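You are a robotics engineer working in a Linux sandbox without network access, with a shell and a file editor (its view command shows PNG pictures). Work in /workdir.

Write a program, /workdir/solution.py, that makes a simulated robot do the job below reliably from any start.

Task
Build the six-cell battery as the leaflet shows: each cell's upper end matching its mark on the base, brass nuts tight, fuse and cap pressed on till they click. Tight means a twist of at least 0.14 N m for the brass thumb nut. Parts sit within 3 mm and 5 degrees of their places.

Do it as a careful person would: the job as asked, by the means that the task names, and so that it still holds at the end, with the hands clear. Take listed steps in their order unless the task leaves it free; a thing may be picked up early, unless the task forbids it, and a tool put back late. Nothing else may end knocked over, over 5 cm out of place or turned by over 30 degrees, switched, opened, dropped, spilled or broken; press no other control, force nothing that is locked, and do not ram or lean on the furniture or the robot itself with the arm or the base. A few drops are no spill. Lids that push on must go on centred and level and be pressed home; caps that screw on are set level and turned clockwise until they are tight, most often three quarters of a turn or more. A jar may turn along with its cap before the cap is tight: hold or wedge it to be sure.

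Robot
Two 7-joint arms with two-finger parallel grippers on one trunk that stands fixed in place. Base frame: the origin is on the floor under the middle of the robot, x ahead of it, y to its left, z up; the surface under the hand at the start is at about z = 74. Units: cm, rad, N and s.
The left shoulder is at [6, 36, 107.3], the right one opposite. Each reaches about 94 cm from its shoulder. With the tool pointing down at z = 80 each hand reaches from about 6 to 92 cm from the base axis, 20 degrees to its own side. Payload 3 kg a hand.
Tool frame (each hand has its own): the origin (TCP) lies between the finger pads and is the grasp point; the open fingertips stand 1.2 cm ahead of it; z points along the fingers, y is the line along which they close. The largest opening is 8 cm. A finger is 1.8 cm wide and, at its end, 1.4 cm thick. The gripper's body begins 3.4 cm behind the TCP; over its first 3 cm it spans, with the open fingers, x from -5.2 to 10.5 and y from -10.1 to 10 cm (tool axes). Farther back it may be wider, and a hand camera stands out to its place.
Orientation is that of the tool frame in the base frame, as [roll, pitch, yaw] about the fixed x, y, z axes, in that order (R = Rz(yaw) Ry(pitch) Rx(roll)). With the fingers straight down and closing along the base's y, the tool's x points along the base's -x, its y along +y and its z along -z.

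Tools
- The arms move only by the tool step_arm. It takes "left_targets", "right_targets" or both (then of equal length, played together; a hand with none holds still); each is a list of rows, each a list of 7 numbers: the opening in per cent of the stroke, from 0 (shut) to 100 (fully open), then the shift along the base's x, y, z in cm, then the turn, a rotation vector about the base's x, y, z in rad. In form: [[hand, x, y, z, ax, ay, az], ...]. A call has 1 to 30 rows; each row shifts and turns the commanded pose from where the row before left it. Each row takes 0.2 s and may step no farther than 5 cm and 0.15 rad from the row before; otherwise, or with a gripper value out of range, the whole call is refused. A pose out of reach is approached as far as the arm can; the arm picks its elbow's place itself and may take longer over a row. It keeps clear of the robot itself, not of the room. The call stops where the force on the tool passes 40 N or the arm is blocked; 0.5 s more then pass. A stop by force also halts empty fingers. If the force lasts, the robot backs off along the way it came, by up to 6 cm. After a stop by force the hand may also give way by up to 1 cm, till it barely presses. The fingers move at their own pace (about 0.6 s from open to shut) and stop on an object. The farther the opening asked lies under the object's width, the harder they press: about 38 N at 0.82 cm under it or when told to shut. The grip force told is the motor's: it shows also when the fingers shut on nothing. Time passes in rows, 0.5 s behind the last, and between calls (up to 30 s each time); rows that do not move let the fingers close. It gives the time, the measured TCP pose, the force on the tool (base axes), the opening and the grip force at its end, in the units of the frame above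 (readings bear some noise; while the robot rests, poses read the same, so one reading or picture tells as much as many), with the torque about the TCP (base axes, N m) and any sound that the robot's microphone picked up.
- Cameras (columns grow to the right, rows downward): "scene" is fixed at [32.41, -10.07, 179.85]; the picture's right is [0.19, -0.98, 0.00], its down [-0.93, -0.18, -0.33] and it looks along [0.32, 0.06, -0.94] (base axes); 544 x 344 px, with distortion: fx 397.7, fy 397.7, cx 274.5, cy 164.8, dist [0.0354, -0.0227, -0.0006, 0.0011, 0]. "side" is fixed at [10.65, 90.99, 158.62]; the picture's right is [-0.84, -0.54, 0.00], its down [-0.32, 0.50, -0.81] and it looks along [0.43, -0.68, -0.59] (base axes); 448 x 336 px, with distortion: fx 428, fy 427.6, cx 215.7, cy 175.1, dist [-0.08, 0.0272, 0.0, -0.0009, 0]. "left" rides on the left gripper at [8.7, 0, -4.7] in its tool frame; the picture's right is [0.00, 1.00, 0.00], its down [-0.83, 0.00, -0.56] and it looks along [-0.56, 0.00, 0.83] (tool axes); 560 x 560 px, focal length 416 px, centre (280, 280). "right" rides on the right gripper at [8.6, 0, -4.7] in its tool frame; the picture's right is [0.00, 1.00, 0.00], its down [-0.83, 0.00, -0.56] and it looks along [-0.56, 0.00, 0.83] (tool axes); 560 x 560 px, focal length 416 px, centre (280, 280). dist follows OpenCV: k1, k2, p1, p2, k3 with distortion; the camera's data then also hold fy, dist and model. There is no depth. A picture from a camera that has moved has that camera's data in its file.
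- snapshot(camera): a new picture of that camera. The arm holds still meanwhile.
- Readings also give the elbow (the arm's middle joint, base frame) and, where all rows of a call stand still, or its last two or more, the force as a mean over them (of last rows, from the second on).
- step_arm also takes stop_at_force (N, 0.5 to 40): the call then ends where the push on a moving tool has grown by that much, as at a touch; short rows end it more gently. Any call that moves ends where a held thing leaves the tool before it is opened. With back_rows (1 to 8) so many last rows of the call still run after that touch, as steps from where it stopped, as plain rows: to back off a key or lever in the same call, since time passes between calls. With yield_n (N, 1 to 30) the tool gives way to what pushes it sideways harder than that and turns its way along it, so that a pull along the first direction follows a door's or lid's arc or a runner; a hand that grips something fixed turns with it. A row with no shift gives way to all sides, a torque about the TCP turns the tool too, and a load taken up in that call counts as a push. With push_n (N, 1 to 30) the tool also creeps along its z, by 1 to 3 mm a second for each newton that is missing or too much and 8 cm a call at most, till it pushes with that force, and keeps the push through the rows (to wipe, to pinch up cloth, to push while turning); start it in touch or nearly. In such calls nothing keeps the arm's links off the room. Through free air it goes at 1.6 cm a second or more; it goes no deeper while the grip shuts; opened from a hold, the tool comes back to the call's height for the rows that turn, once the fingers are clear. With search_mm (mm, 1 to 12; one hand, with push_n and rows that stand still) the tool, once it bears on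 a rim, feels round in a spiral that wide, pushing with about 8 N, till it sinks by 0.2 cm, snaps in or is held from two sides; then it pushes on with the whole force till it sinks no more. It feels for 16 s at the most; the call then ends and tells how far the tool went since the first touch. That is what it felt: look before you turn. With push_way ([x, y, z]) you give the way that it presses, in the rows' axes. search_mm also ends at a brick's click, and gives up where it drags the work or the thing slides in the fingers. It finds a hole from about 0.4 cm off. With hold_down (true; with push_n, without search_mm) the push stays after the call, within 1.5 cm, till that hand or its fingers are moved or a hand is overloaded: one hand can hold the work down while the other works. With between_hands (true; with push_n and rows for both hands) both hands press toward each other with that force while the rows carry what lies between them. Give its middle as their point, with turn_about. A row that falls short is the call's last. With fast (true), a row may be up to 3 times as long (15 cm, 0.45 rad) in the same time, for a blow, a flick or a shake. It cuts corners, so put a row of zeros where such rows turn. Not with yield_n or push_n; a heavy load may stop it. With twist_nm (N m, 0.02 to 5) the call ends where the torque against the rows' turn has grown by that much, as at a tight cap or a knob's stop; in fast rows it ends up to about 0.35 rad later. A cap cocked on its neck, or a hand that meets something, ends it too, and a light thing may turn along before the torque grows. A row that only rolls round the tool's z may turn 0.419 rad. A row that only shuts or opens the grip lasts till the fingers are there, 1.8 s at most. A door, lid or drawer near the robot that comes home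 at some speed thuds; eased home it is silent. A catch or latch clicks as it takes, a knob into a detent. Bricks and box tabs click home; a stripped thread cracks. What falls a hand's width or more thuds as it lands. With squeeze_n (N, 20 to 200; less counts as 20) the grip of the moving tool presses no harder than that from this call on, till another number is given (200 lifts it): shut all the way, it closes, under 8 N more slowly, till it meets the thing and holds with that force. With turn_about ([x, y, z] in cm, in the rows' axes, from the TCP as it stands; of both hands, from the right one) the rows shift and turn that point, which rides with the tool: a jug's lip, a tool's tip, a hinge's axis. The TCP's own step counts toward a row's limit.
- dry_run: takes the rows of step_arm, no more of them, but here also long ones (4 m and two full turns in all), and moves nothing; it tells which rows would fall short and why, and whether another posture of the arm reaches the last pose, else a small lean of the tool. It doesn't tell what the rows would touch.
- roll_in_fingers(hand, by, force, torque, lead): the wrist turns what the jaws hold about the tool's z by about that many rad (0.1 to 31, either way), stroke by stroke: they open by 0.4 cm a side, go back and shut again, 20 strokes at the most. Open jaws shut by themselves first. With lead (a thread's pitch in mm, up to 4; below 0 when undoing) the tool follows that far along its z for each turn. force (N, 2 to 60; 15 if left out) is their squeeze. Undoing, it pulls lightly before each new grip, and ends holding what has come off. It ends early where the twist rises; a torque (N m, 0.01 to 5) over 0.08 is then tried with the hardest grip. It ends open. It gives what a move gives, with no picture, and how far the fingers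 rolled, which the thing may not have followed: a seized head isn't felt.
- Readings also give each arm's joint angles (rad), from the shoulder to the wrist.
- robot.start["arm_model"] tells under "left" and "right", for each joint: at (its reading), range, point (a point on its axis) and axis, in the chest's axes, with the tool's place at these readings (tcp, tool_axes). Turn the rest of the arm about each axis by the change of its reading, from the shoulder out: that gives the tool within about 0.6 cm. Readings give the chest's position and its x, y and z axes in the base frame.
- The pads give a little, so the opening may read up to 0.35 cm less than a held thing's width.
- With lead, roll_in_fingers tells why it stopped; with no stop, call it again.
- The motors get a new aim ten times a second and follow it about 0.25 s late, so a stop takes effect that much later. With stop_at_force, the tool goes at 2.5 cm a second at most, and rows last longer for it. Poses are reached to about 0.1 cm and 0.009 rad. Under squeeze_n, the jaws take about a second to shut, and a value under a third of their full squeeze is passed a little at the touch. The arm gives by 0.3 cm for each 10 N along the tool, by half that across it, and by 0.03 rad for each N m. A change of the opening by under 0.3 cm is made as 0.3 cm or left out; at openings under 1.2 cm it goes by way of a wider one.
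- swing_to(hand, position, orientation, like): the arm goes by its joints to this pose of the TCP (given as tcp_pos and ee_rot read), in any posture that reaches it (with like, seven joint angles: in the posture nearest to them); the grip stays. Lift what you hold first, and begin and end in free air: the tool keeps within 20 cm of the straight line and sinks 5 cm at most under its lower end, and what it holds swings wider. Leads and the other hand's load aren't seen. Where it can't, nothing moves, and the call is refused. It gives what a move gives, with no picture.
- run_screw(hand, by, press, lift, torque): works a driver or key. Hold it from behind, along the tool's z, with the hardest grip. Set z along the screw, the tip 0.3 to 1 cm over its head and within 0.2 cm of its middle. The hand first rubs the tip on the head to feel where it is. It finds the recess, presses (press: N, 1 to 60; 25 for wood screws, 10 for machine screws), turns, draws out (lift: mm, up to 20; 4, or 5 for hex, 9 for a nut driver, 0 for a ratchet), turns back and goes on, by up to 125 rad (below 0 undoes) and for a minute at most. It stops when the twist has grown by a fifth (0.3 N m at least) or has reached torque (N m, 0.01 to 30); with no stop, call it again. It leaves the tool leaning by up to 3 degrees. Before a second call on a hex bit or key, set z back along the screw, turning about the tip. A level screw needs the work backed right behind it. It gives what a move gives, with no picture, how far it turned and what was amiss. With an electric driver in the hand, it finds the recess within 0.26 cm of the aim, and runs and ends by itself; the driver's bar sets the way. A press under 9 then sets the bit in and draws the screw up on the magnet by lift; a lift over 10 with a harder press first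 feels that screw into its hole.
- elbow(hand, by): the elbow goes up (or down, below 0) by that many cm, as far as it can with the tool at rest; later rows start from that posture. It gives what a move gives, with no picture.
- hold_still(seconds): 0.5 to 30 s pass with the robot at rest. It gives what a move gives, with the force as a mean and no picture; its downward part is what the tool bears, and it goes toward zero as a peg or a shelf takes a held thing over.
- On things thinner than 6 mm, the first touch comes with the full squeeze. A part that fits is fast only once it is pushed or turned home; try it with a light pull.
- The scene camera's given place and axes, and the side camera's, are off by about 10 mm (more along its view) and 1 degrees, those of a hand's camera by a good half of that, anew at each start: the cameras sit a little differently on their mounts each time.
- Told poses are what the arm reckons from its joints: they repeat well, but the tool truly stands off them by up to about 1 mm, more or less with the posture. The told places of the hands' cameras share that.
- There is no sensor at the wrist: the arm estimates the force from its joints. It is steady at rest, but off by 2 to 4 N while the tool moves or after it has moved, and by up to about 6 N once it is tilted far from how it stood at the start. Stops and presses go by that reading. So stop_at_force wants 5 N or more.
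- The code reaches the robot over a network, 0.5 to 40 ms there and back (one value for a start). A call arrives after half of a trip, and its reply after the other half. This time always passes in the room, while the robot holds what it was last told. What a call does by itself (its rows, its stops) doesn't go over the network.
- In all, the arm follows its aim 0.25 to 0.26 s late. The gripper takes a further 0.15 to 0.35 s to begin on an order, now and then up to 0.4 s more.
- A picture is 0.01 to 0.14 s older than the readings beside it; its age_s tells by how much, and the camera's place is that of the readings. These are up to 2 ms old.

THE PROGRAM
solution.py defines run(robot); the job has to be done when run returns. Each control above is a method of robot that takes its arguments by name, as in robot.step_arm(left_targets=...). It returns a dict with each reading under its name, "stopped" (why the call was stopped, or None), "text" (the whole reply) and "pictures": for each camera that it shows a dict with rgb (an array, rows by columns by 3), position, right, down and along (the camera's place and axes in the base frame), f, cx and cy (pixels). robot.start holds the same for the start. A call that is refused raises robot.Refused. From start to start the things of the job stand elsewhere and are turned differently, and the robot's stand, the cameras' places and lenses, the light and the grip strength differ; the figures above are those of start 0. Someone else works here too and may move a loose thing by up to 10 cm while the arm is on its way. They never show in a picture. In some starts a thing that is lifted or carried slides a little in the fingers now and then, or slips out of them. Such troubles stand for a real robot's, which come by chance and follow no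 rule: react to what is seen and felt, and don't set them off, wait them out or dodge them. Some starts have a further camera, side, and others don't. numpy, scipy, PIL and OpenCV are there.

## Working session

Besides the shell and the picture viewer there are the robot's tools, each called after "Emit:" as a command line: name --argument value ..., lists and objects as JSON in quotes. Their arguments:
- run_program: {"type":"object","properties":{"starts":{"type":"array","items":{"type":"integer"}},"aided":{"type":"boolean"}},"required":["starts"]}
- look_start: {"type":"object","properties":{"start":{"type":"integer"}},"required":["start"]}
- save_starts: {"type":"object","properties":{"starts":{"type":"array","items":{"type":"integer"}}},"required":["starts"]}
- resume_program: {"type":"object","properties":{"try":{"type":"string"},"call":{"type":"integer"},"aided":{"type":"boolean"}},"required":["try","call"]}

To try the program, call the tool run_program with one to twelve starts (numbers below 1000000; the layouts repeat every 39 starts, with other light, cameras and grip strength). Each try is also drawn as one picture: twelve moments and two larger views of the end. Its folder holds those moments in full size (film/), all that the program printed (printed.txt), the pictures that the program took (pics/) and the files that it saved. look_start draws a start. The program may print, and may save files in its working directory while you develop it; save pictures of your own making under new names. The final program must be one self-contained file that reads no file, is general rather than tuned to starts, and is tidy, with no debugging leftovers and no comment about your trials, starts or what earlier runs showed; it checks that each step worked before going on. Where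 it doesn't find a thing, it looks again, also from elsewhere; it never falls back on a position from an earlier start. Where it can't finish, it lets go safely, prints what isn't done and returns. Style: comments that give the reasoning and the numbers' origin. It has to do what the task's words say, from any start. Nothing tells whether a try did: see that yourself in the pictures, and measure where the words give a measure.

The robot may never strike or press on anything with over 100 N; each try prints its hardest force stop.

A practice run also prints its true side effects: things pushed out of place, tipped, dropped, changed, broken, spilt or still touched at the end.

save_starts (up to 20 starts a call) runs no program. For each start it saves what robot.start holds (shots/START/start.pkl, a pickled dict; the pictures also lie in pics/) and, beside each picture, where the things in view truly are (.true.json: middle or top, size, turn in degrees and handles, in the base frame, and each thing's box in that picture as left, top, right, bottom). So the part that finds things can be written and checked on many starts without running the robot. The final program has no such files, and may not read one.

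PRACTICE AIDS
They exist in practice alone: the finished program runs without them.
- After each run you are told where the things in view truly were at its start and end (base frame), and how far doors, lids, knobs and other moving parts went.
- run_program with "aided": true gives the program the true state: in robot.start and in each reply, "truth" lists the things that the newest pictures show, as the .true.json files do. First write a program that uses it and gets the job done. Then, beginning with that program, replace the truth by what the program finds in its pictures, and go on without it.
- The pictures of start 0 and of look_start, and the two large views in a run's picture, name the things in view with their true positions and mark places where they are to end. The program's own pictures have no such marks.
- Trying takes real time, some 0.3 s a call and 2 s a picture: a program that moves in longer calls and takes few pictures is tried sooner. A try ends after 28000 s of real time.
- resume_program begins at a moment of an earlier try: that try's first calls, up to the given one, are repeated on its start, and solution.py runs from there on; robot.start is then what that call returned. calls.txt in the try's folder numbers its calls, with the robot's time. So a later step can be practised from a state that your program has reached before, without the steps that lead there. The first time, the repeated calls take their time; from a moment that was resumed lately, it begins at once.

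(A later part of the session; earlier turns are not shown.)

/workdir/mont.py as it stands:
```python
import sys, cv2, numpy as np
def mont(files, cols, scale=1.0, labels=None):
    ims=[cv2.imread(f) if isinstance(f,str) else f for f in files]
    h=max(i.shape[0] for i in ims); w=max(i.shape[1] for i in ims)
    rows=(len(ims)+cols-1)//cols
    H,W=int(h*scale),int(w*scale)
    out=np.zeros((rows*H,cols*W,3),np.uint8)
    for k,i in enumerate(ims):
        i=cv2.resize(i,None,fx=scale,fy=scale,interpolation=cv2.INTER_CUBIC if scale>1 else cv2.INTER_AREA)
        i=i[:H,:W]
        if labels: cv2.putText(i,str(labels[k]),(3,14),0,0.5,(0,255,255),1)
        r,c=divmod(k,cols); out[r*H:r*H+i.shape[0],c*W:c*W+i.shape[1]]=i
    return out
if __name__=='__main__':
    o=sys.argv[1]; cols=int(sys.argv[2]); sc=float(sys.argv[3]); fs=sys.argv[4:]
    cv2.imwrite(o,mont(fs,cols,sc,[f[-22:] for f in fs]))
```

```bash
cd /workdir; cat runs/006*/log.txt | sed 's/, /,/g'
```

```text
go left [60  0 95] [60.01,-0.03,94.97] None [] 0.52 1.9 [0.396,0.44,0.215,1.794,-0.115,0.92,0.663]
[60.05,-0.02,95.01] [3.142,0.002,3.141] [0.0,-0.8,1.3] [0.23,0.09,-0.08]
[60.1,-0.02,95.05] [3.141,0.003,-3.14] [-0.2,-1.3,2.3] [0.2,0.04,-0.1]
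[60.05,0.01,95.03] [3.141,0.003,-3.138] [-0.3,-1.3,0.7] [0.13,-0.08,-0.07]
[60.11,0.06,95.03] [3.14,0.003,-3.14] [-0.3,-0.2,2.0] [-0.08,-0.07,-0.01]
[60.18,0.02,95.0] [3.14,0.0,-3.138] [-0.7,0.0,0.5] [0.09,0.0,-0.23]
[60.17,0.06,95.01] [3.14,0.0,-3.138] [-0.6,-1.1,2.3] [0.15,0.04,-0.21]
[60.2,0.03,95.04] [3.138,0.002,-3.138] [0.8,0.1,1.2] [-0.04,0.12,-0.2]
[60.21,0.05,94.97] [3.138,0.002,-3.138] [0.8,-0.9,1.5] [0.18,0.17,-0.17]
[60.21,0.03,95.03] [3.138,0.002,-3.136] [-0.2,-0.2,1.6] [0.08,0.09,-0.27]
[60.23,0.08,95.03] [3.138,0.004,-3.129] [-0.6,0.0,1.1] [0.1,0.12,-0.2]
[60.26,0.12,95.05] [3.138,0.004,-3.129] [1.5,0.1,1.5] [0.0,0.13,-0.23]
[60.27,0.12,94.97] [3.138,0.005,-3.129] [-0.6,-1.3,1.9] [0.05,-0.03,-0.16]
one row
[60.41,0.35,94.99] [3.138,0.005,-3.121] [-0.8,-1.8,0.4] [0.07,-0.09,-0.16]
[60.56,0.53,94.98] [-3.14,0.003,-3.107] [-0.3,-1.3,1.1] [0.07,0.05,-0.2]
[60.65,0.72,94.98] [-3.14,0.004,-3.098] [-0.1,-1.9,2.2] [0.19,0.02,-0.21]
[60.83,1.05,95.01] [-3.14,0.004,-3.08] [0.4,-0.5,2.1] [0.02,0.05,-0.2]
[60.92,1.25,94.97] [-3.14,0.004,-3.072] [0.5,-0.3,1.5] [-0.03,0.07,-0.17]
[61.07,1.48,95.01] [-3.14,0.003,-3.056] [-0.4,0.3,1.3] [-0.12,0.0,-0.13]
[61.17,1.68,95.01] [-3.14,0.004,-3.049] [-0.4,0.3,2.0] [-0.06,-0.04,-0.13]
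[61.32,1.92,94.99] [-3.14,0.003,-3.031] [-0.4,-0.7,1.5] [0.03,-0.04,-0.16]
descent
[61.31,1.9,94.7] [-3.14,0.003,-3.031] [0.4,0.3,1.9] [-0.05,0.02,-0.11]
[61.3,1.94,94.43] [-3.14,0.003,-3.031] [0.3,0.0,2.1] [0.02,-0.02,-0.05]
[61.29,1.94,94.14] [-3.14,0.003,-3.031] [0.1,0.5,2.2] [-0.03,0.02,-0.02]
[61.28,1.92,93.8] [-3.14,0.003,-3.031] [0.9,0.4,2.6] [0.02,0.14,0.06]
[61.31,1.91,93.51] [-3.14,0.003,-3.031] [0.9,0.4,1.5] [0.06,0.17,0.02]
[61.32,1.95,93.26] [-3.14,0.003,-3.031] [0.6,-0.6,2.5] [0.13,0.15,-0.03]
[61.29,1.93,92.91] [-3.14,0.003,-3.031] [0.0,-0.6,2.6] [0.12,0.07,-0.02]
[61.3,1.95,92.64] [-3.14,0.003,-3.031] [0.4,-0.1,2.3] [0.05,0.04,-0.01]
[61.29,1.93,92.27] [-3.14,0.003,-3.031] [-0.4,-0.1,2.6] [0.12,-0.01,-0.01]
[61.3,1.95,92.02] [-3.14,0.003,-3.031] [-0.4,0.3,1.7] [0.12,-0.01,0.01]
descent2
[61.27,1.97,91.81] [-3.14,0.003,-3.031] [-0.8,0.1,2.3] [0.08,-0.03,-0.01]
[61.28,1.96,91.53] [-3.14,0.003,-3.031] [-0.6,0.6,2.4] [0.03,0.0,0.0]
[61.3,1.95,91.32] [-3.14,0.003,-3.031] [-0.2,0.1,2.3] [0.09,0.14,0.03]
[61.3,1.94,91.08] [-3.14,0.003,-3.031] [-0.5,-0.2,2.2] [0.19,0.04,-0.01]
[61.3,1.96,90.86] [-3.14,0.003,-3.031] [0.5,0.0,1.8] [0.12,0.12,-0.05]
[61.31,1.96,90.62] [-3.14,0.003,-3.031] [0.3,0.1,1.6] [0.1,0.0,-0.03]
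```

```bash
cd /workdir; df -h . | tail -1
python3 - <<'E'
import pickle,cv2,numpy as np
P=pickle.load(open('runs/005_start36/pics.pkl','rb'))
from mont import mont
cv2.imwrite('tmp/a.png',mont([p[2]['rgb'][:,:,::-1].copy() for p in P[:10]],5,0.6))
P4=pickle.load(open('runs/004_start36/pics.pkl','rb'))
d={p[0]:p[2]['rgb'][:,:,::-1] for p in P4}
cv2.imwrite('tmp/b.png',mont([d['base2'][20:140,170:320].copy(),d['base2'][160:280,200:350].copy(),d['base3'][170:290,170:320].copy(),d['base0'][220:340,350:500].copy()],4,3))
E
```

```text
/dev/vda        252G  1.7G   80G   3% /
```

View /workdir/tmp/b.png

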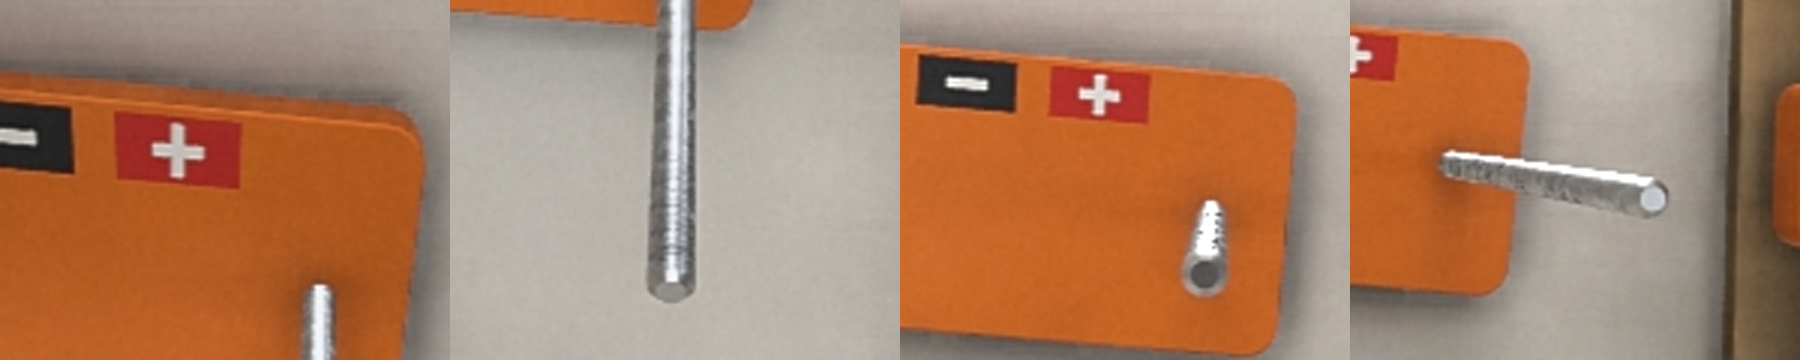

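```bash
mkdir -p /workdir/src; cd /workdir; cat > src/a_geometry.py <<'E'
import itertools

import cv2
import numpy as np
from scipy.spatial.transform import Rotation

# ---------------------------------------------------------------------------
# Geometry. Lengths are in cm, angles in rad, poses are 4 x 4 matrices.
# ---------------------------------------------------------------------------

EX, EY, EZ = np.eye(3)
DEG = np.pi / 180


def unit(v):
    return v / np.maximum(np.linalg.norm(v, axis=-1, keepdims=True), 1e-12)


def wrap(angle):
    return (angle + np.pi) % (2 * np.pi) - np.pi


def turn(rotvec):
    return cv2.Rodrigues(np.asarray(rotvec, float))[0]


def rotvec_of(axes):
    return Rotation.from_matrix(axes).as_rotvec()


def pose(place=(0, 0, 0), axes=None):
    result = np.eye(4)
    result[:3, 3] = place
    if axes is not None:
        result[:3, :3] = axes
    return result


def level(place, yaw):
    return pose(place, turn(EZ * yaw))


def inverse(p):
    return pose(-p[:3, :3].T @ p[:3, 3], p[:3, :3].T)


def apply(p, points):
    return np.asarray(points, float) @ p[:3, :3].T + p[:3, 3]


def shifted(p, shift):
    return pose(p[:3, 3] + shift, p[:3, :3])


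def nudged(p, step):
    """The pose moved by step = (shift, rotation vector), in its own axes."""
    return p @ pose(step[:3], turn(step[3:]))


def difference(a, b):
    """The step that nudges pose a to pose b."""
    d = inverse(a) @ b
    return np.r_[d[:3, 3], rotvec_of(d[:3, :3])]


def yaw_of(p):
    return np.arctan2(p[1, 0], p[0, 0])


def tilt_of(p):
    return np.arccos(np.clip(p[2, 2], -1, 1))


def distance(a, b):
    return float(np.linalg.norm(np.asarray(a, float) - b))


E
cat > src/b_vision.py <<'E'
# ---------------------------------------------------------------------------
# Pictures and colours
# ---------------------------------------------------------------------------

# Each paint: hue (degrees, middle and half width), saturation range and range of
# brightness, all after dividing by the colour of the table top in the same picture.
PAINTS = {
    'orange': ((22, 11), (0.62, 1.1), (0.35, 9)),
    'red': ((357, 12), (0.55, 1.1), (0.25, 9)),
    'brass': ((43, 11), (0.60, 1.1), (0.22, 9)),
    'green': ((135, 32), (0.30, 1.1), (0.12, 9)),
    'blue': ((216, 16), (0.50, 1.1), (0.25, 9)),
    'purple': ((272, 22), (0.35, 1.1), (0.22, 9)),
    'wood': ((35, 12), (0.24, 0.62), (0.20, 9)),
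    'black': (None, (-1, 0.45), (-1, 0.42)),
    'grey': ((225, 60), (0.02, 0.25), (0.55, 9)),
    'metal': (None, (-1, 0.25), (0.30, 9)),
}


def ramp(value, low, high, soft):
    """1 well inside low..high, 0 well outside, one half on the limits."""
    return np.clip(np.minimum(value - low, high - value) / soft + 0.5, 0, 1)


def likeness(colours, paint):
    """How much balanced colours (an array of rows x columns x 3) look like a paint."""
    hue, saturation, value = np.moveaxis(cv2.cvtColor(colours, cv2.COLOR_RGB2HSV), -1, 0)
    hues, saturations, values = PAINTS[paint]
    result = ramp(saturation, *saturations, 0.1) * ramp(value, *values, 0.1)
    if hues:
        result *= ramp((hue - hues[0] + 180) % 360 - 180, -hues[1], hues[1], 5)
    return result


class View:
    """A hand camera's picture, its told pose, and its pose after the mount's correction."""

    def __init__(self, picture, mount=np.eye(4), solids=(), white=None):
        axes = np.column_stack([picture[k] for k in ('right', 'down', 'along')])
        self.told = pose(picture['position'], Rotation.from_matrix(axes).as_matrix())
        self.mount = mount
        self.f = picture['f']
        # The told centre counts from the picture's corner, arrays from the first pixel's middle.
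        self.centre = np.array([picture['cx'], picture['cy']]) - 0.5
        self.rgb = picture['rgb']
        self.size = np.array(self.rgb.shape[1::-1])
        self.solids = list(solids)
        self.white = self.table_colour() if white is None else white

    def table_colour(self):
        """The table fills most of a view, and it is bright and nearly colourless."""
        pixels = self.rgb[::6, ::6].reshape(-1, 3).astype(np.float32) + 1
        value = pixels.max(1)
        pale = pixels[(pixels.min(1) > 0.7 * value) & (value > 0.6 * np.percentile(value, 90))]
        return np.median(pale if len(pale) > 50 else pixels, axis=0)

    @property
    def pose(self):
        return self.told @ self.mount

    def project(self, points):
        local = apply(inverse(self.pose), points)
        return self.centre + self.f * local[..., :2] / np.maximum(local[..., 2:], 1e-3)

    def ray(self, pixels):
        xy = (np.asarray(pixels, float) - self.centre) / self.f
        return unit(np.concatenate([xy, np.ones_like(xy[..., :1])], -1) @ self.pose[:3, :3].T)

    def at_height(self, pixels, z):
        eye, ray = self.pose[:3, 3], self.ray(pixels)
        return eye + ray * (z - eye[2]) / np.minimum(ray[..., 2:], -1e-3)

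    def inside(self, pixels, margin=2):
        return np.all((pixels > margin) & (pixels < self.size - 1 - margin), axis=-1)

    def colours(self, pixels):
        """Balanced colours at an array (rows x columns x 2) of pixel places."""
        image = self.rgb.astype(np.float32) / self.white
        return cv2.remap(image, pixels.astype(np.float32), None, cv2.INTER_LINEAR,
                         borderMode=cv2.BORDER_REPLICATE)

    def sees(self, points, solids=()):
        """Which points lie in the picture with no finger, nor any of solids, in front."""
        free = self.inside(self.project(points))
        for solid in [*self.solids, *solids]:
            free &= ~blocks(solid, points, self.pose[:3, 3])
        return free


# ---------------------------------------------------------------------------
# Shapes: every part is a few upright prisms, with rims (holes, prints) on their tops
# ---------------------------------------------------------------------------

def outline(length, width, radius=0.0, at=(0, 0), spacing=0.25):
    """Points round a rectangle with rounded corners, and the outward normals there."""
    points, normals = [], []
    half = np.array([length, width]) / 2 - radius
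    for k, corner in enumerate([(1, 1), (-1, 1), (-1, -1), (1, -1)]):
        count = max(int(radius * np.pi / 2 / spacing), 3) if radius else 0
        for angle in (k + (np.arange(count) + 0.5) / max(count, 1)) * np.pi / 2:
            normal = np.array([np.cos(angle), np.sin(angle)])
            points.append(half * corner + radius * normal)
            normals.append(normal)
        normal = np.round([-np.sin(k * np.pi / 2), np.cos(k * np.pi / 2)])
        along = np.array([-normal[1], normal[0]])
        span = 2 * half[k % 2]
        count = max(int(span / spacing), 2) if span > 1e-6 else 0
        for s in (np.arange(count) + 0.5) / max(count, 1) * span:
            points.append(half * corner + radius * normal + s * along)
            normals.append(normal)
    return np.array(points) + at, np.array(normals)


def circle(diameter, at=(0, 0)):
    return outline(diameter, diameter, diameter / 2, at, spacing=min(0.2, diameter / 6))


class Prism:
    def __init__(self, paint, length, width, low, high, radius=0.0, at=(0, 0), rims=(),
                 spacing=0.25):
        self.paint, self.low, self.high, self.radius, self.rims = paint, low, high, radius, rims
        self.points, self.normals = outline(length, width, radius, at, spacing)
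        self.corners = at + np.array([(1, 1), (-1, 1), (-1, -1), (1, -1)]) * (
            np.array([length, width]) / 2 - radius)
        # For hiding what is behind it, eight sides are near enough to any outline.
        sides = np.array([(np.cos(a), np.sin(a), 0) for a in np.arange(8) * np.pi / 4])
        self.planes = np.vstack([sides, EZ, -EZ])
        self.offsets = np.r_[(self.corners @ sides[:, :2].T).max(0) + radius, high, -low]

    def solid(self, where, margin=0.0):
        planes = self.planes @ where[:3, :3].T
        return planes, self.offsets + planes @ where[:3, 3] + margin

    def edges(self, eye):
        """Rows of (point, tangent, way into the painted face, 1 if on the silhouette)."""
        rows = []

        def add(xy, z, normals, inward, outer):
            n = np.c_[normals, np.zeros(len(xy))]
            rows.append(np.c_[xy, np.full(len(xy), z), np.cross(EZ, n), inward(n),
                              np.broadcast_to(outer, len(xy))])

        facing = np.sum(self.normals * (eye[:2] - self.points), axis=1) > 0
        for z, out in ((self.high, 1), (self.low, -1)):
            if (eye[2] - z) * out > 0:
                add(self.points, z, self.normals, lambda n: -n, ~facing)
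            else:
                add(self.points[facing], z, self.normals[facing], lambda n: 0 * n - out * EZ, 1)
        if eye[2] > self.high:
            for points, normals in self.rims:
                add(points, self.high, normals, lambda n: n, 0)
        # The two upright lines where the sides turn away from the eye.
        way = self.corners - eye[:2]
        reach = np.linalg.norm(way, axis=1)
        heights = np.arange(self.low + 0.15, self.high - 0.1, 0.25)
        if reach.min() > self.radius + 0.3 and len(heights) > 2 and facing.any():
            ahead = np.arctan2(*way.mean(0)[::-1])
            bearing = wrap(np.arctan2(way[:, 1], way[:, 0]) - ahead)
            for side in (1, -1):
                grazing = side * bearing + np.arcsin(self.radius / reach)
                k = grazing.argmax()
                angle = ahead + side * (grazing[k] + np.pi / 2)
                normal = np.array([np.cos(angle), np.sin(angle), 0])
                foot = self.corners[k] + self.radius * normal[:2]
                rows.append(np.array([[*foot, z, *EZ, *-normal, 1] for z in heights]))
        return np.vstack(rows)


def rod(paint, diameter, low, high, at=(0, 0), rims=()):
    return Prism(paint, diameter, diameter, low, high, diameter / 2, at, rims, spacing=0.2)


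def blocks(solid, points, eye):
    """Which of the sight lines from points to the eye pass through a convex solid."""
    planes, offsets = solid
    room = offsets - points @ planes.T
    rate = (eye - points) @ planes.T
    when = room / np.where(np.abs(rate) < 1e-9, 1e-9, rate)
    enter = np.where(rate < -1e-9, when, 0).max(-1)
    leave = np.where(rate >= -1e-9, when, 1).min(-1)
    return np.maximum(enter, 0) < np.minimum(leave, 1)


# ---------------------------------------------------------------------------
# Fitting a shape's edges to pictures
# ---------------------------------------------------------------------------

def find_edges(view, shape, where, reach, hidden_by=()):
    """Search reach cm to both sides of each visible edge point for the edge in the picture.

    Returns rows of (point in the shape's frame, pixel found, normal in the picture,
    weight, offset from the expected pixel)."""
    eye = apply(inverse(where), view.pose[:3, 3])
    own = [prism.solid(where, -0.04) for prism in shape]
    found = [np.zeros((0, 9))]
    for k, prism in enumerate(shape):
        if prism.paint is None:
            continue
        edges = prism.edges(eye)
        edges = edges[view.sees(apply(where, edges[:, :3]), [*own[:k], *own[k + 1:], *hidden_by])]
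        if not len(edges):
            continue
        pixel, ahead, inner = (view.project(apply(where, edges[:, :3] + 0.01 * step))
                               for step in (0, edges[:, 3:6], edges[:, 6:9]))
        tangent = unit(ahead - pixel)
        normal = np.c_[tangent[:, 1], -tangent[:, 0]]
        normal *= -np.sign(np.sum(normal * (inner - pixel), axis=1, keepdims=True))
        scale = view.f / np.linalg.norm(edges[:, :3] - eye, axis=1).mean()
        span = max(reach * scale, 2.0)
        # Half-pixel steps along the normal; three lines side by side lessen the grain.
        steps = np.arange(-int(2 * span) - 6, int(2 * span) + 7) / 2
        lines = (pixel[:, None, None] + normal[:, None, None] * steps[:, None, None]
                 + tangent[:, None, None] * np.array([-1, 0, 1])[:, None])
        profile = view.colours(lines.reshape(len(pixel), -1, 2))
        profile = profile.reshape(len(pixel), -1, 3, 3).mean(2)
        painted = cv2.blur(likeness(profile, prism.paint), (3, 1))
        # The square root lets an edge between two dark colours count as well.
        soft = cv2.GaussianBlur(np.sqrt(profile + 0.02), (5, 1), 1.0)
        slope = np.linalg.norm(soft[:, 7:-5] - soft[:, 5:-7], axis=2)
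        within, beyond = painted[:, 2:-10], painted[:, 10:-2]
        score = (np.sqrt(slope) * (0.1 + within) * (1 - 0.8 * beyond * edges[:, 9:])
                 * np.exp(-0.5 * (steps[6:-6] / span) ** 2))
        peak = (slope[:, 1:-1] >= slope[:, :-2]) & (slope[:, 1:-1] >= slope[:, 2:])
        best = (score[:, 1:-1] * peak).argmax(1) + 1
        row = np.arange(len(best))
        before, top, after = (slope[row, best + i] for i in (-1, 0, 1))
        offset = steps[6 + best] + np.clip(
            0.25 * (after - before) / np.maximum(2 * top - before - after, 1e-6), -0.5, 0.5)
        weight = (np.clip((top - 0.012) / 0.06, 0, 1) * (0.1 + 0.9 * within[row, best])
                  * peak[row, best - 1])
        pixel = pixel + normal * offset[:, None]
        found.append(np.c_[edges[:, :3], pixel, normal, weight * view.inside(pixel), offset])
    return np.vstack(found)


def edge_equations(view, where, found):
    """Misses in pixels, and their derivatives by a nudge of the shape and of the camera."""
    to_camera = inverse(view.pose) @ where
    local = apply(to_camera, found[:, :3])
    flat = local[:, :2] / local[:, 2:]
    normal = found[:, 5:7]
    miss = np.sum((view.centre + view.f * flat - found[:, 3:5]) * normal, axis=1)
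    by_point = view.f / local[:, 2:] * np.c_[normal, -np.sum(normal * flat, axis=1)]
    in_shape = by_point @ to_camera[:3, :3]
    return (miss, np.c_[in_shape, np.cross(found[:, :3], in_shape)],
            -np.c_[by_point, np.cross(local, by_point)])


def fit(shape, views, guess, spread, reaches=(1.0, 0.5, 0.25, 0.1, 0.05), hidden_by=(),
        with_mount=False):
    """The pose at which the shape's edges lie on the views' edges, and the share that do.

    spread tells how far the guess may be off along and about the shape's own axes.
    with_mount also corrects the camera's mount, which all the views share."""
    where, mount = guess, views[0].mount
    # The mount is told to be off by some 6 mm and 0.6 degrees.
    prior = 1 / np.r_[spread, [0.6] * 3, [0.012] * 3] ** 2
    free = 12 if with_mount else 6
    for reach in reaches:
        found = [find_edges(view, shape, where, reach, hidden_by) for view in views]
        for _ in range(4):
            parts = [edge_equations(view, where, f) for view, f in zip(views, found)]
            miss, by_shape, by_camera = (np.concatenate(p) for p in zip(*parts))
            weight = np.concatenate(found)[:, 7]
            if weight.sum() < 5:
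                return guess, 0.0
            # Cauchy weights, as wide as the better half of the misses.
            width = max(np.median(np.abs(miss[weight > 0.5 * weight.max()])) * 1.5, 0.4)
            weight = weight / (width ** 2 + miss ** 2) / 4
            slopes = np.c_[by_shape, by_camera][:, :free]
            off = np.r_[difference(guess, where), difference(np.eye(4), mount)][:free]
            step = -np.linalg.solve((slopes.T * weight) @ slopes + np.diag(prior[:free]),
                                    slopes.T @ (weight * miss) + prior[:free] * off)
            where = nudged(where, step[:6])
            if with_mount:
                mount = nudged(mount, step[6:])
                for view in views:
                    view.mount = mount
    return where, float(np.mean((np.abs(miss) < 1.0) & (np.concatenate(found)[:, 7] > 0.25)))


E
cat > dev.py <<'E'
import glob,pickle,json,sys,os
exec(''.join(open(f).read() for f in sorted(glob.glob('/workdir/src/[a-y]_*.py'))))
from mont import mont
np.set_printoptions(precision=3,suppress=True,linewidth=160)
def draw(view,shape,where,scale=2,reach=None,crop=True,hidden=(),img=None):
    im=cv2.resize(view.rgb[:,:,::-1],None,fx=scale,fy=scale,interpolation=cv2.INTER_CUBIC) if img is None else img
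    f=find_edges(view,shape,where,reach or 0.05,hidden)
    px=view.project(apply(where,f[:,:3]))
    for p,r in zip(px,f):
        ok=r[7]>0.25 and abs(r[8])<1
        cv2.circle(im,tuple(np.round(((p+0.5)*scale-0.5)*16).astype(int)),12,(0,255,0) if ok else (255,0,255),-1,cv2.LINE_AA,4)
    if crop and len(px):
        lo=np.maximum((px.min(0)-15)*scale,0).astype(int); hi=((px.max(0)+15)*scale).astype(int)
        im=im[lo[1]:hi[1],lo[0]:hi[0]]
    return im
def rectify(view,where,z,xr,yr,res=0.01):
    xs=np.arange(xr[0],xr[1],res); ys=np.arange(yr[1],yr[0],-res)
    X,Y=np.meshgrid(xs,ys); P=np.stack([X,Y,0*X+z],-1)
    px=view.project(apply(where,P)).astype(np.float32)
    return cv2.remap(view.rgb[:,:,::-1].copy(),px,None,cv2.INTER_CUBIC)
def grid(im,xr,yr,res,step=1.0):
    im=im.copy()
    for x in np.arange(np.ceil(xr[0]/step)*step,xr[1],step):
        c=int(round((x-xr[0])/res)); im[::4,min(c,im.shape[1]-1)]=(255,255,0); cv2.putText(im,f'{x:g}',(c+2,10),0,0.35,(255,255,0),1)
    for y in np.arange(np.ceil(yr[0]/step)*step,yr[1],step):
        r=int(round((yr[1]-y)/res)); im[min(r,im.shape[0]-1),::4]=(255,255,0); cv2.putText(im,f'{y:g}',(2,r-2),0,0.35,(255,255,0),1)
    return im
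def loadpic(path):
    d=json.load(open(path+'.json')); d['rgb']=cv2.imread(path+'.png')[:,:,::-1].copy(); return d
E
cat > t1.py <<'E'
from dev import *
P=pickle.load(open('runs/005_start36/pics.pkl','rb'))
def base(yc=-0.4,my=-2.4,ml=1.8,mw=1.0,r=0.6,posts='metal'):
    return [Prism('orange',19.2,5.2,0,0.8,r,(0,yc),[outline(ml,mw,0,(x,my)) for x in np.arange(-6,6.1,2.4)]),
     rod(posts,0.5,0.8,10.7,(8.2,0)),rod(posts,0.5,0.8,10.7,(-8.2,0))]
g=level([62.4+0.4,-1.3,74],-95*DEG)
for h in ('left','right'):
    V=[View(p[2]) for p in P if p[1]==h]
    w,q=fit(base(posts=None),V,g,[2,2,2,.05,.05,.1],(2,1.5,1,0.5,0.25,0.1,0.05,0.05),with_mount=True)
    print(h,q,w[:3,3],rotvec_of(w[:3,:3])/DEG,difference(np.eye(4),V[0].mount))
    for v in V:
        w2,q=fit(base(posts=None),[v],w,[2,2,1e-4,1e-5,1e-5,.1],(0.1,0.05)); print(q,difference(w,w2))
    if h=='left':
        xr,yr=(-10,10),(-3.5,2.7)
        cv2.imwrite('tmp/a.png',np.vstack([grid(rectify(v,w,0.8,xr,yr,0.0125),xr,yr,0.0125) for v in V[:2]]))
E
time python3 t1.py
```

```text
left 0.8243243243243243 [62.844 -1.317 74.107] [ -0.135   0.003 -95.017] [ 0.445  0.612 -0.322  0.004 -0.002 -0.001]
0.9523809523809523 [ 0.002 -0.    -0.    -0.    -0.     0.   ]
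0.8545918367346939 [ 0.024 -0.013  0.     0.    -0.    -0.   ]
0.914572864321608 [-0.    -0.014 -0.     0.    -0.    -0.001]
0.9079903147699758 [ 0.008  0.004  0.    -0.    -0.     0.001]
0.7297297297297297 [-0.002  0.005  0.    -0.    -0.     0.   ]
0.7626262626262627 [ 0.005 -0.007 -0.     0.     0.     0.   ]
0.7645631067961165 [-0.014  0.007  0.    -0.     0.     0.   ]
0.9624060150375939 [-0.005  0.005 -0.    -0.    -0.    -0.   ]
0.6550632911392406 [-0.     0.016  0.    -0.    -0.    -0.001]
0.6487341772151899 [-0.017  0.037  0.    -0.     0.     0.001]
right 0.8135549207997923 [62.829 -1.159 74.217] [ -0.063   0.143 -95.042] [ 0.616  0.182  0.316 -0.003 -0.011  0.016]
0.9373433583959899 [ 0.019  0.019 -0.    -0.    -0.    -0.   ]
0.8625954198473282 [ 0.012 -0.002  0.     0.    -0.     0.001]
0.8944723618090452 [-0.034 -0.012  0.     0.    -0.     0.   ]
0.8232445520581114 [ 0.013  0.013 -0.    -0.    -0.    -0.001]
0.725925925925926 [ 0.004 -0.007  0.     0.     0.    -0.001]
0.7651515151515151 [ 0.01  -0.001 -0.     0.     0.     0.001]
0.910411622276029 [-0.007 -0.002 -0.    -0.     0.    -0.   ]
0.9296482412060302 [-0.007  0.008 -0.    -0.    -0.     0.   ]
0.6477987421383647 [-0.006 -0.002  0.    -0.    -0.     0.   ]
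0.6962025316455697 [-0.015 -0.014  0.    -0.     0.    -0.   ]
real	0m2.226s
user	0m2.122s
sys	0m0.254s
```

View /workdir/tmp/a.png

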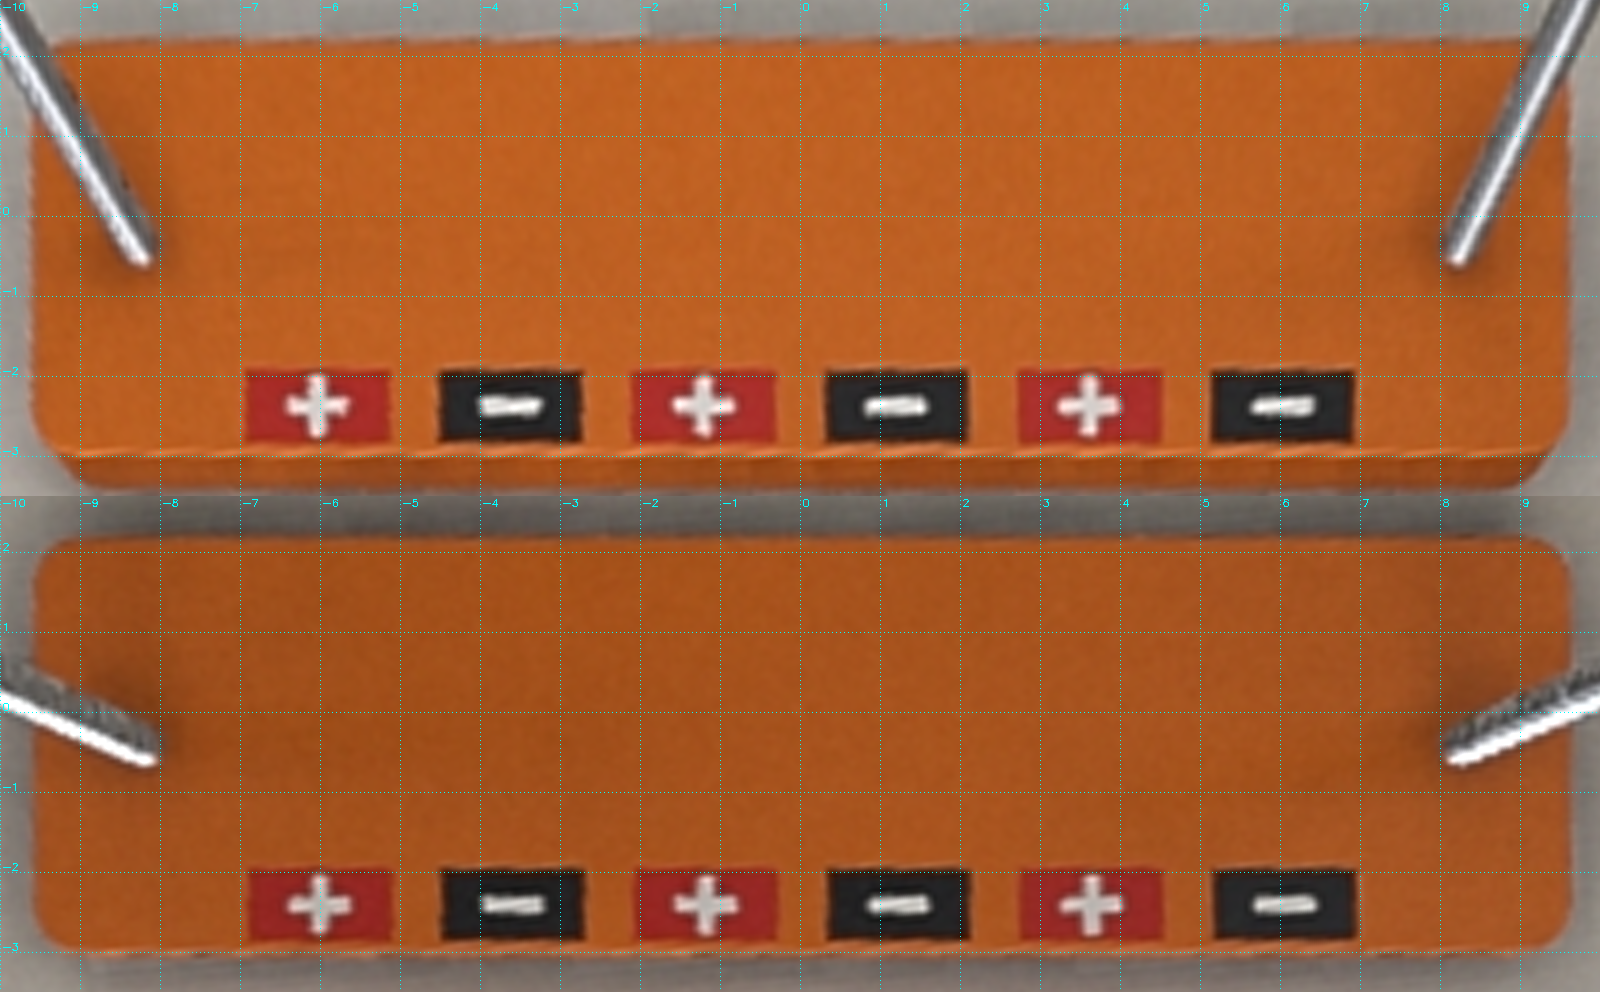

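```bash
cd /workdir; cat >> dev.py <<'E'
def tune(make,par,views,guess,spread,rng=0.12,rounds=2,keys=None,hidden=()):
    par=dict(par); w,q=fit(make(**par),views,guess,spread,hidden_by=hidden)
    for it in range(rounds):
        for k in keys or par:
            vals=par[k]+np.linspace(-rng,rng,13)/(1+it); cs=[]
            for v in vals:
                if v<0 and k.startswith('r'): cs.append(9); continue
                sh=make(**{**par,k:v})
                w2,_=fit(sh,views,w,spread,(0.08,),hidden_by=hidden)
                f=np.vstack([find_edges(V,sh,w2,0.05,hidden) for V in views])
                cs.append(np.sum(f[:,7]*np.minimum(np.abs(f[:,8]),1.5))/f[:,7].sum())
            par[k]=float(vals[np.argmin(cs)])
            w,q=fit(make(**par),views,w,spread,(0.1,0.05),hidden_by=hidden)
    print({k:round(v,3) for k,v in par.items()},'q',round(q,2),'cost',round(min(cs),3),w[:3,3],rotvec_of(w[:3,:3])/DEG)
    return par,w
E
cat > t1.py <<'E'
from dev import *
P=pickle.load(open('runs/005_start36/pics.pkl','rb'))
def base(my=-2.0,ml=1.8,mw=0.9,r=0.6,L=19.2,W=5.2,H=0.8,px=8.2,pd=0.5,posts='metal'):
    return [Prism('orange',L,W,0,H,r,(0,0),[outline(ml,mw,0,(x,my)) for x in np.arange(-6,6.1,2.4)]),
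     rod(posts,pd,0.8,10.7,(px,0)),rod(posts,pd,0.8,10.7,(-px,0))]
g=level([62.4,-1.3,74],-95*DEG); M={}
for h in ('left','right'):
    V=[View(p[2]) for p in P if p[1]==h]
    w,q=fit(base(),V,g,[2,2,2,.05,.05,.1],(2,1.5,1,0.5,0.25,0.1,0.05,0.05),with_mount=True)
    print(h,q,w[:3,3],rotvec_of(w[:3,:3])/DEG,difference(np.eye(4),V[0].mount)); M[h]=V[0].mount
    if h=='left': tune(base,dict(my=-2.0,ml=1.8,mw=0.9,r=0.6,L=19.2,W=5.2,H=0.8,px=8.2,pd=0.5),V[:5],w,[1,1,1,.01,.01,.1],rounds=1)
pickle.dump(M,open('tmp/mount36.pkl','wb'))
P4=pickle.load(open('runs/004_start36/pics.pkl','rb')); D={p[0]:View(p[2],M[p[1]]) for p in P4}
xr,yr=(-9.6,9.6),(-1.9,1.9); res=0.0125
ims=[]
for n,c,z,yaw in [('link0',[57.1,22.3,75.5],0.6,-90),('cover0',[63.1,22.4,75.5],1.0,-90),('black0',[69.1,22.4,75.5],1.2,-90),('board1',[75.1,22.4,75.5],0.16,-90),('grey0',[39.3,-0.4,74.1],1.2,153)]:
    ims.append(grid(rectify(D[n],level(c,yaw*DEG),z,xr,yr,res),xr,yr,res))
cv2.imwrite('tmp/a.png',np.vstack(ims))
E
time python3 t1.py
```

```text
left 0.843102532318045 [62.452 -1.285 74.12 ] [ -0.004  -0.045 -95.213] [ 0.457  0.665 -0.335  0.005 -0.003  0.003]
{'my': -1.98, 'ml': 1.8, 'mw': 0.88, 'r': 0.6, 'L': 19.2, 'W': 5.2, 'H': 0.8, 'px': 8.22, 'pd': 0.5} q 0.88 cost 0.326 [62.448 -1.287 74.114] [ -0.007   0.017 -95.194]
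right 0.8470650636492221 [62.437 -1.126 74.217] [  0.151  -0.037 -95.277] [ 0.608  0.213  0.315 -0.002 -0.011  0.02 ]
real	0m31.911s
user	0m23.071s
sys	0m8.546s
```

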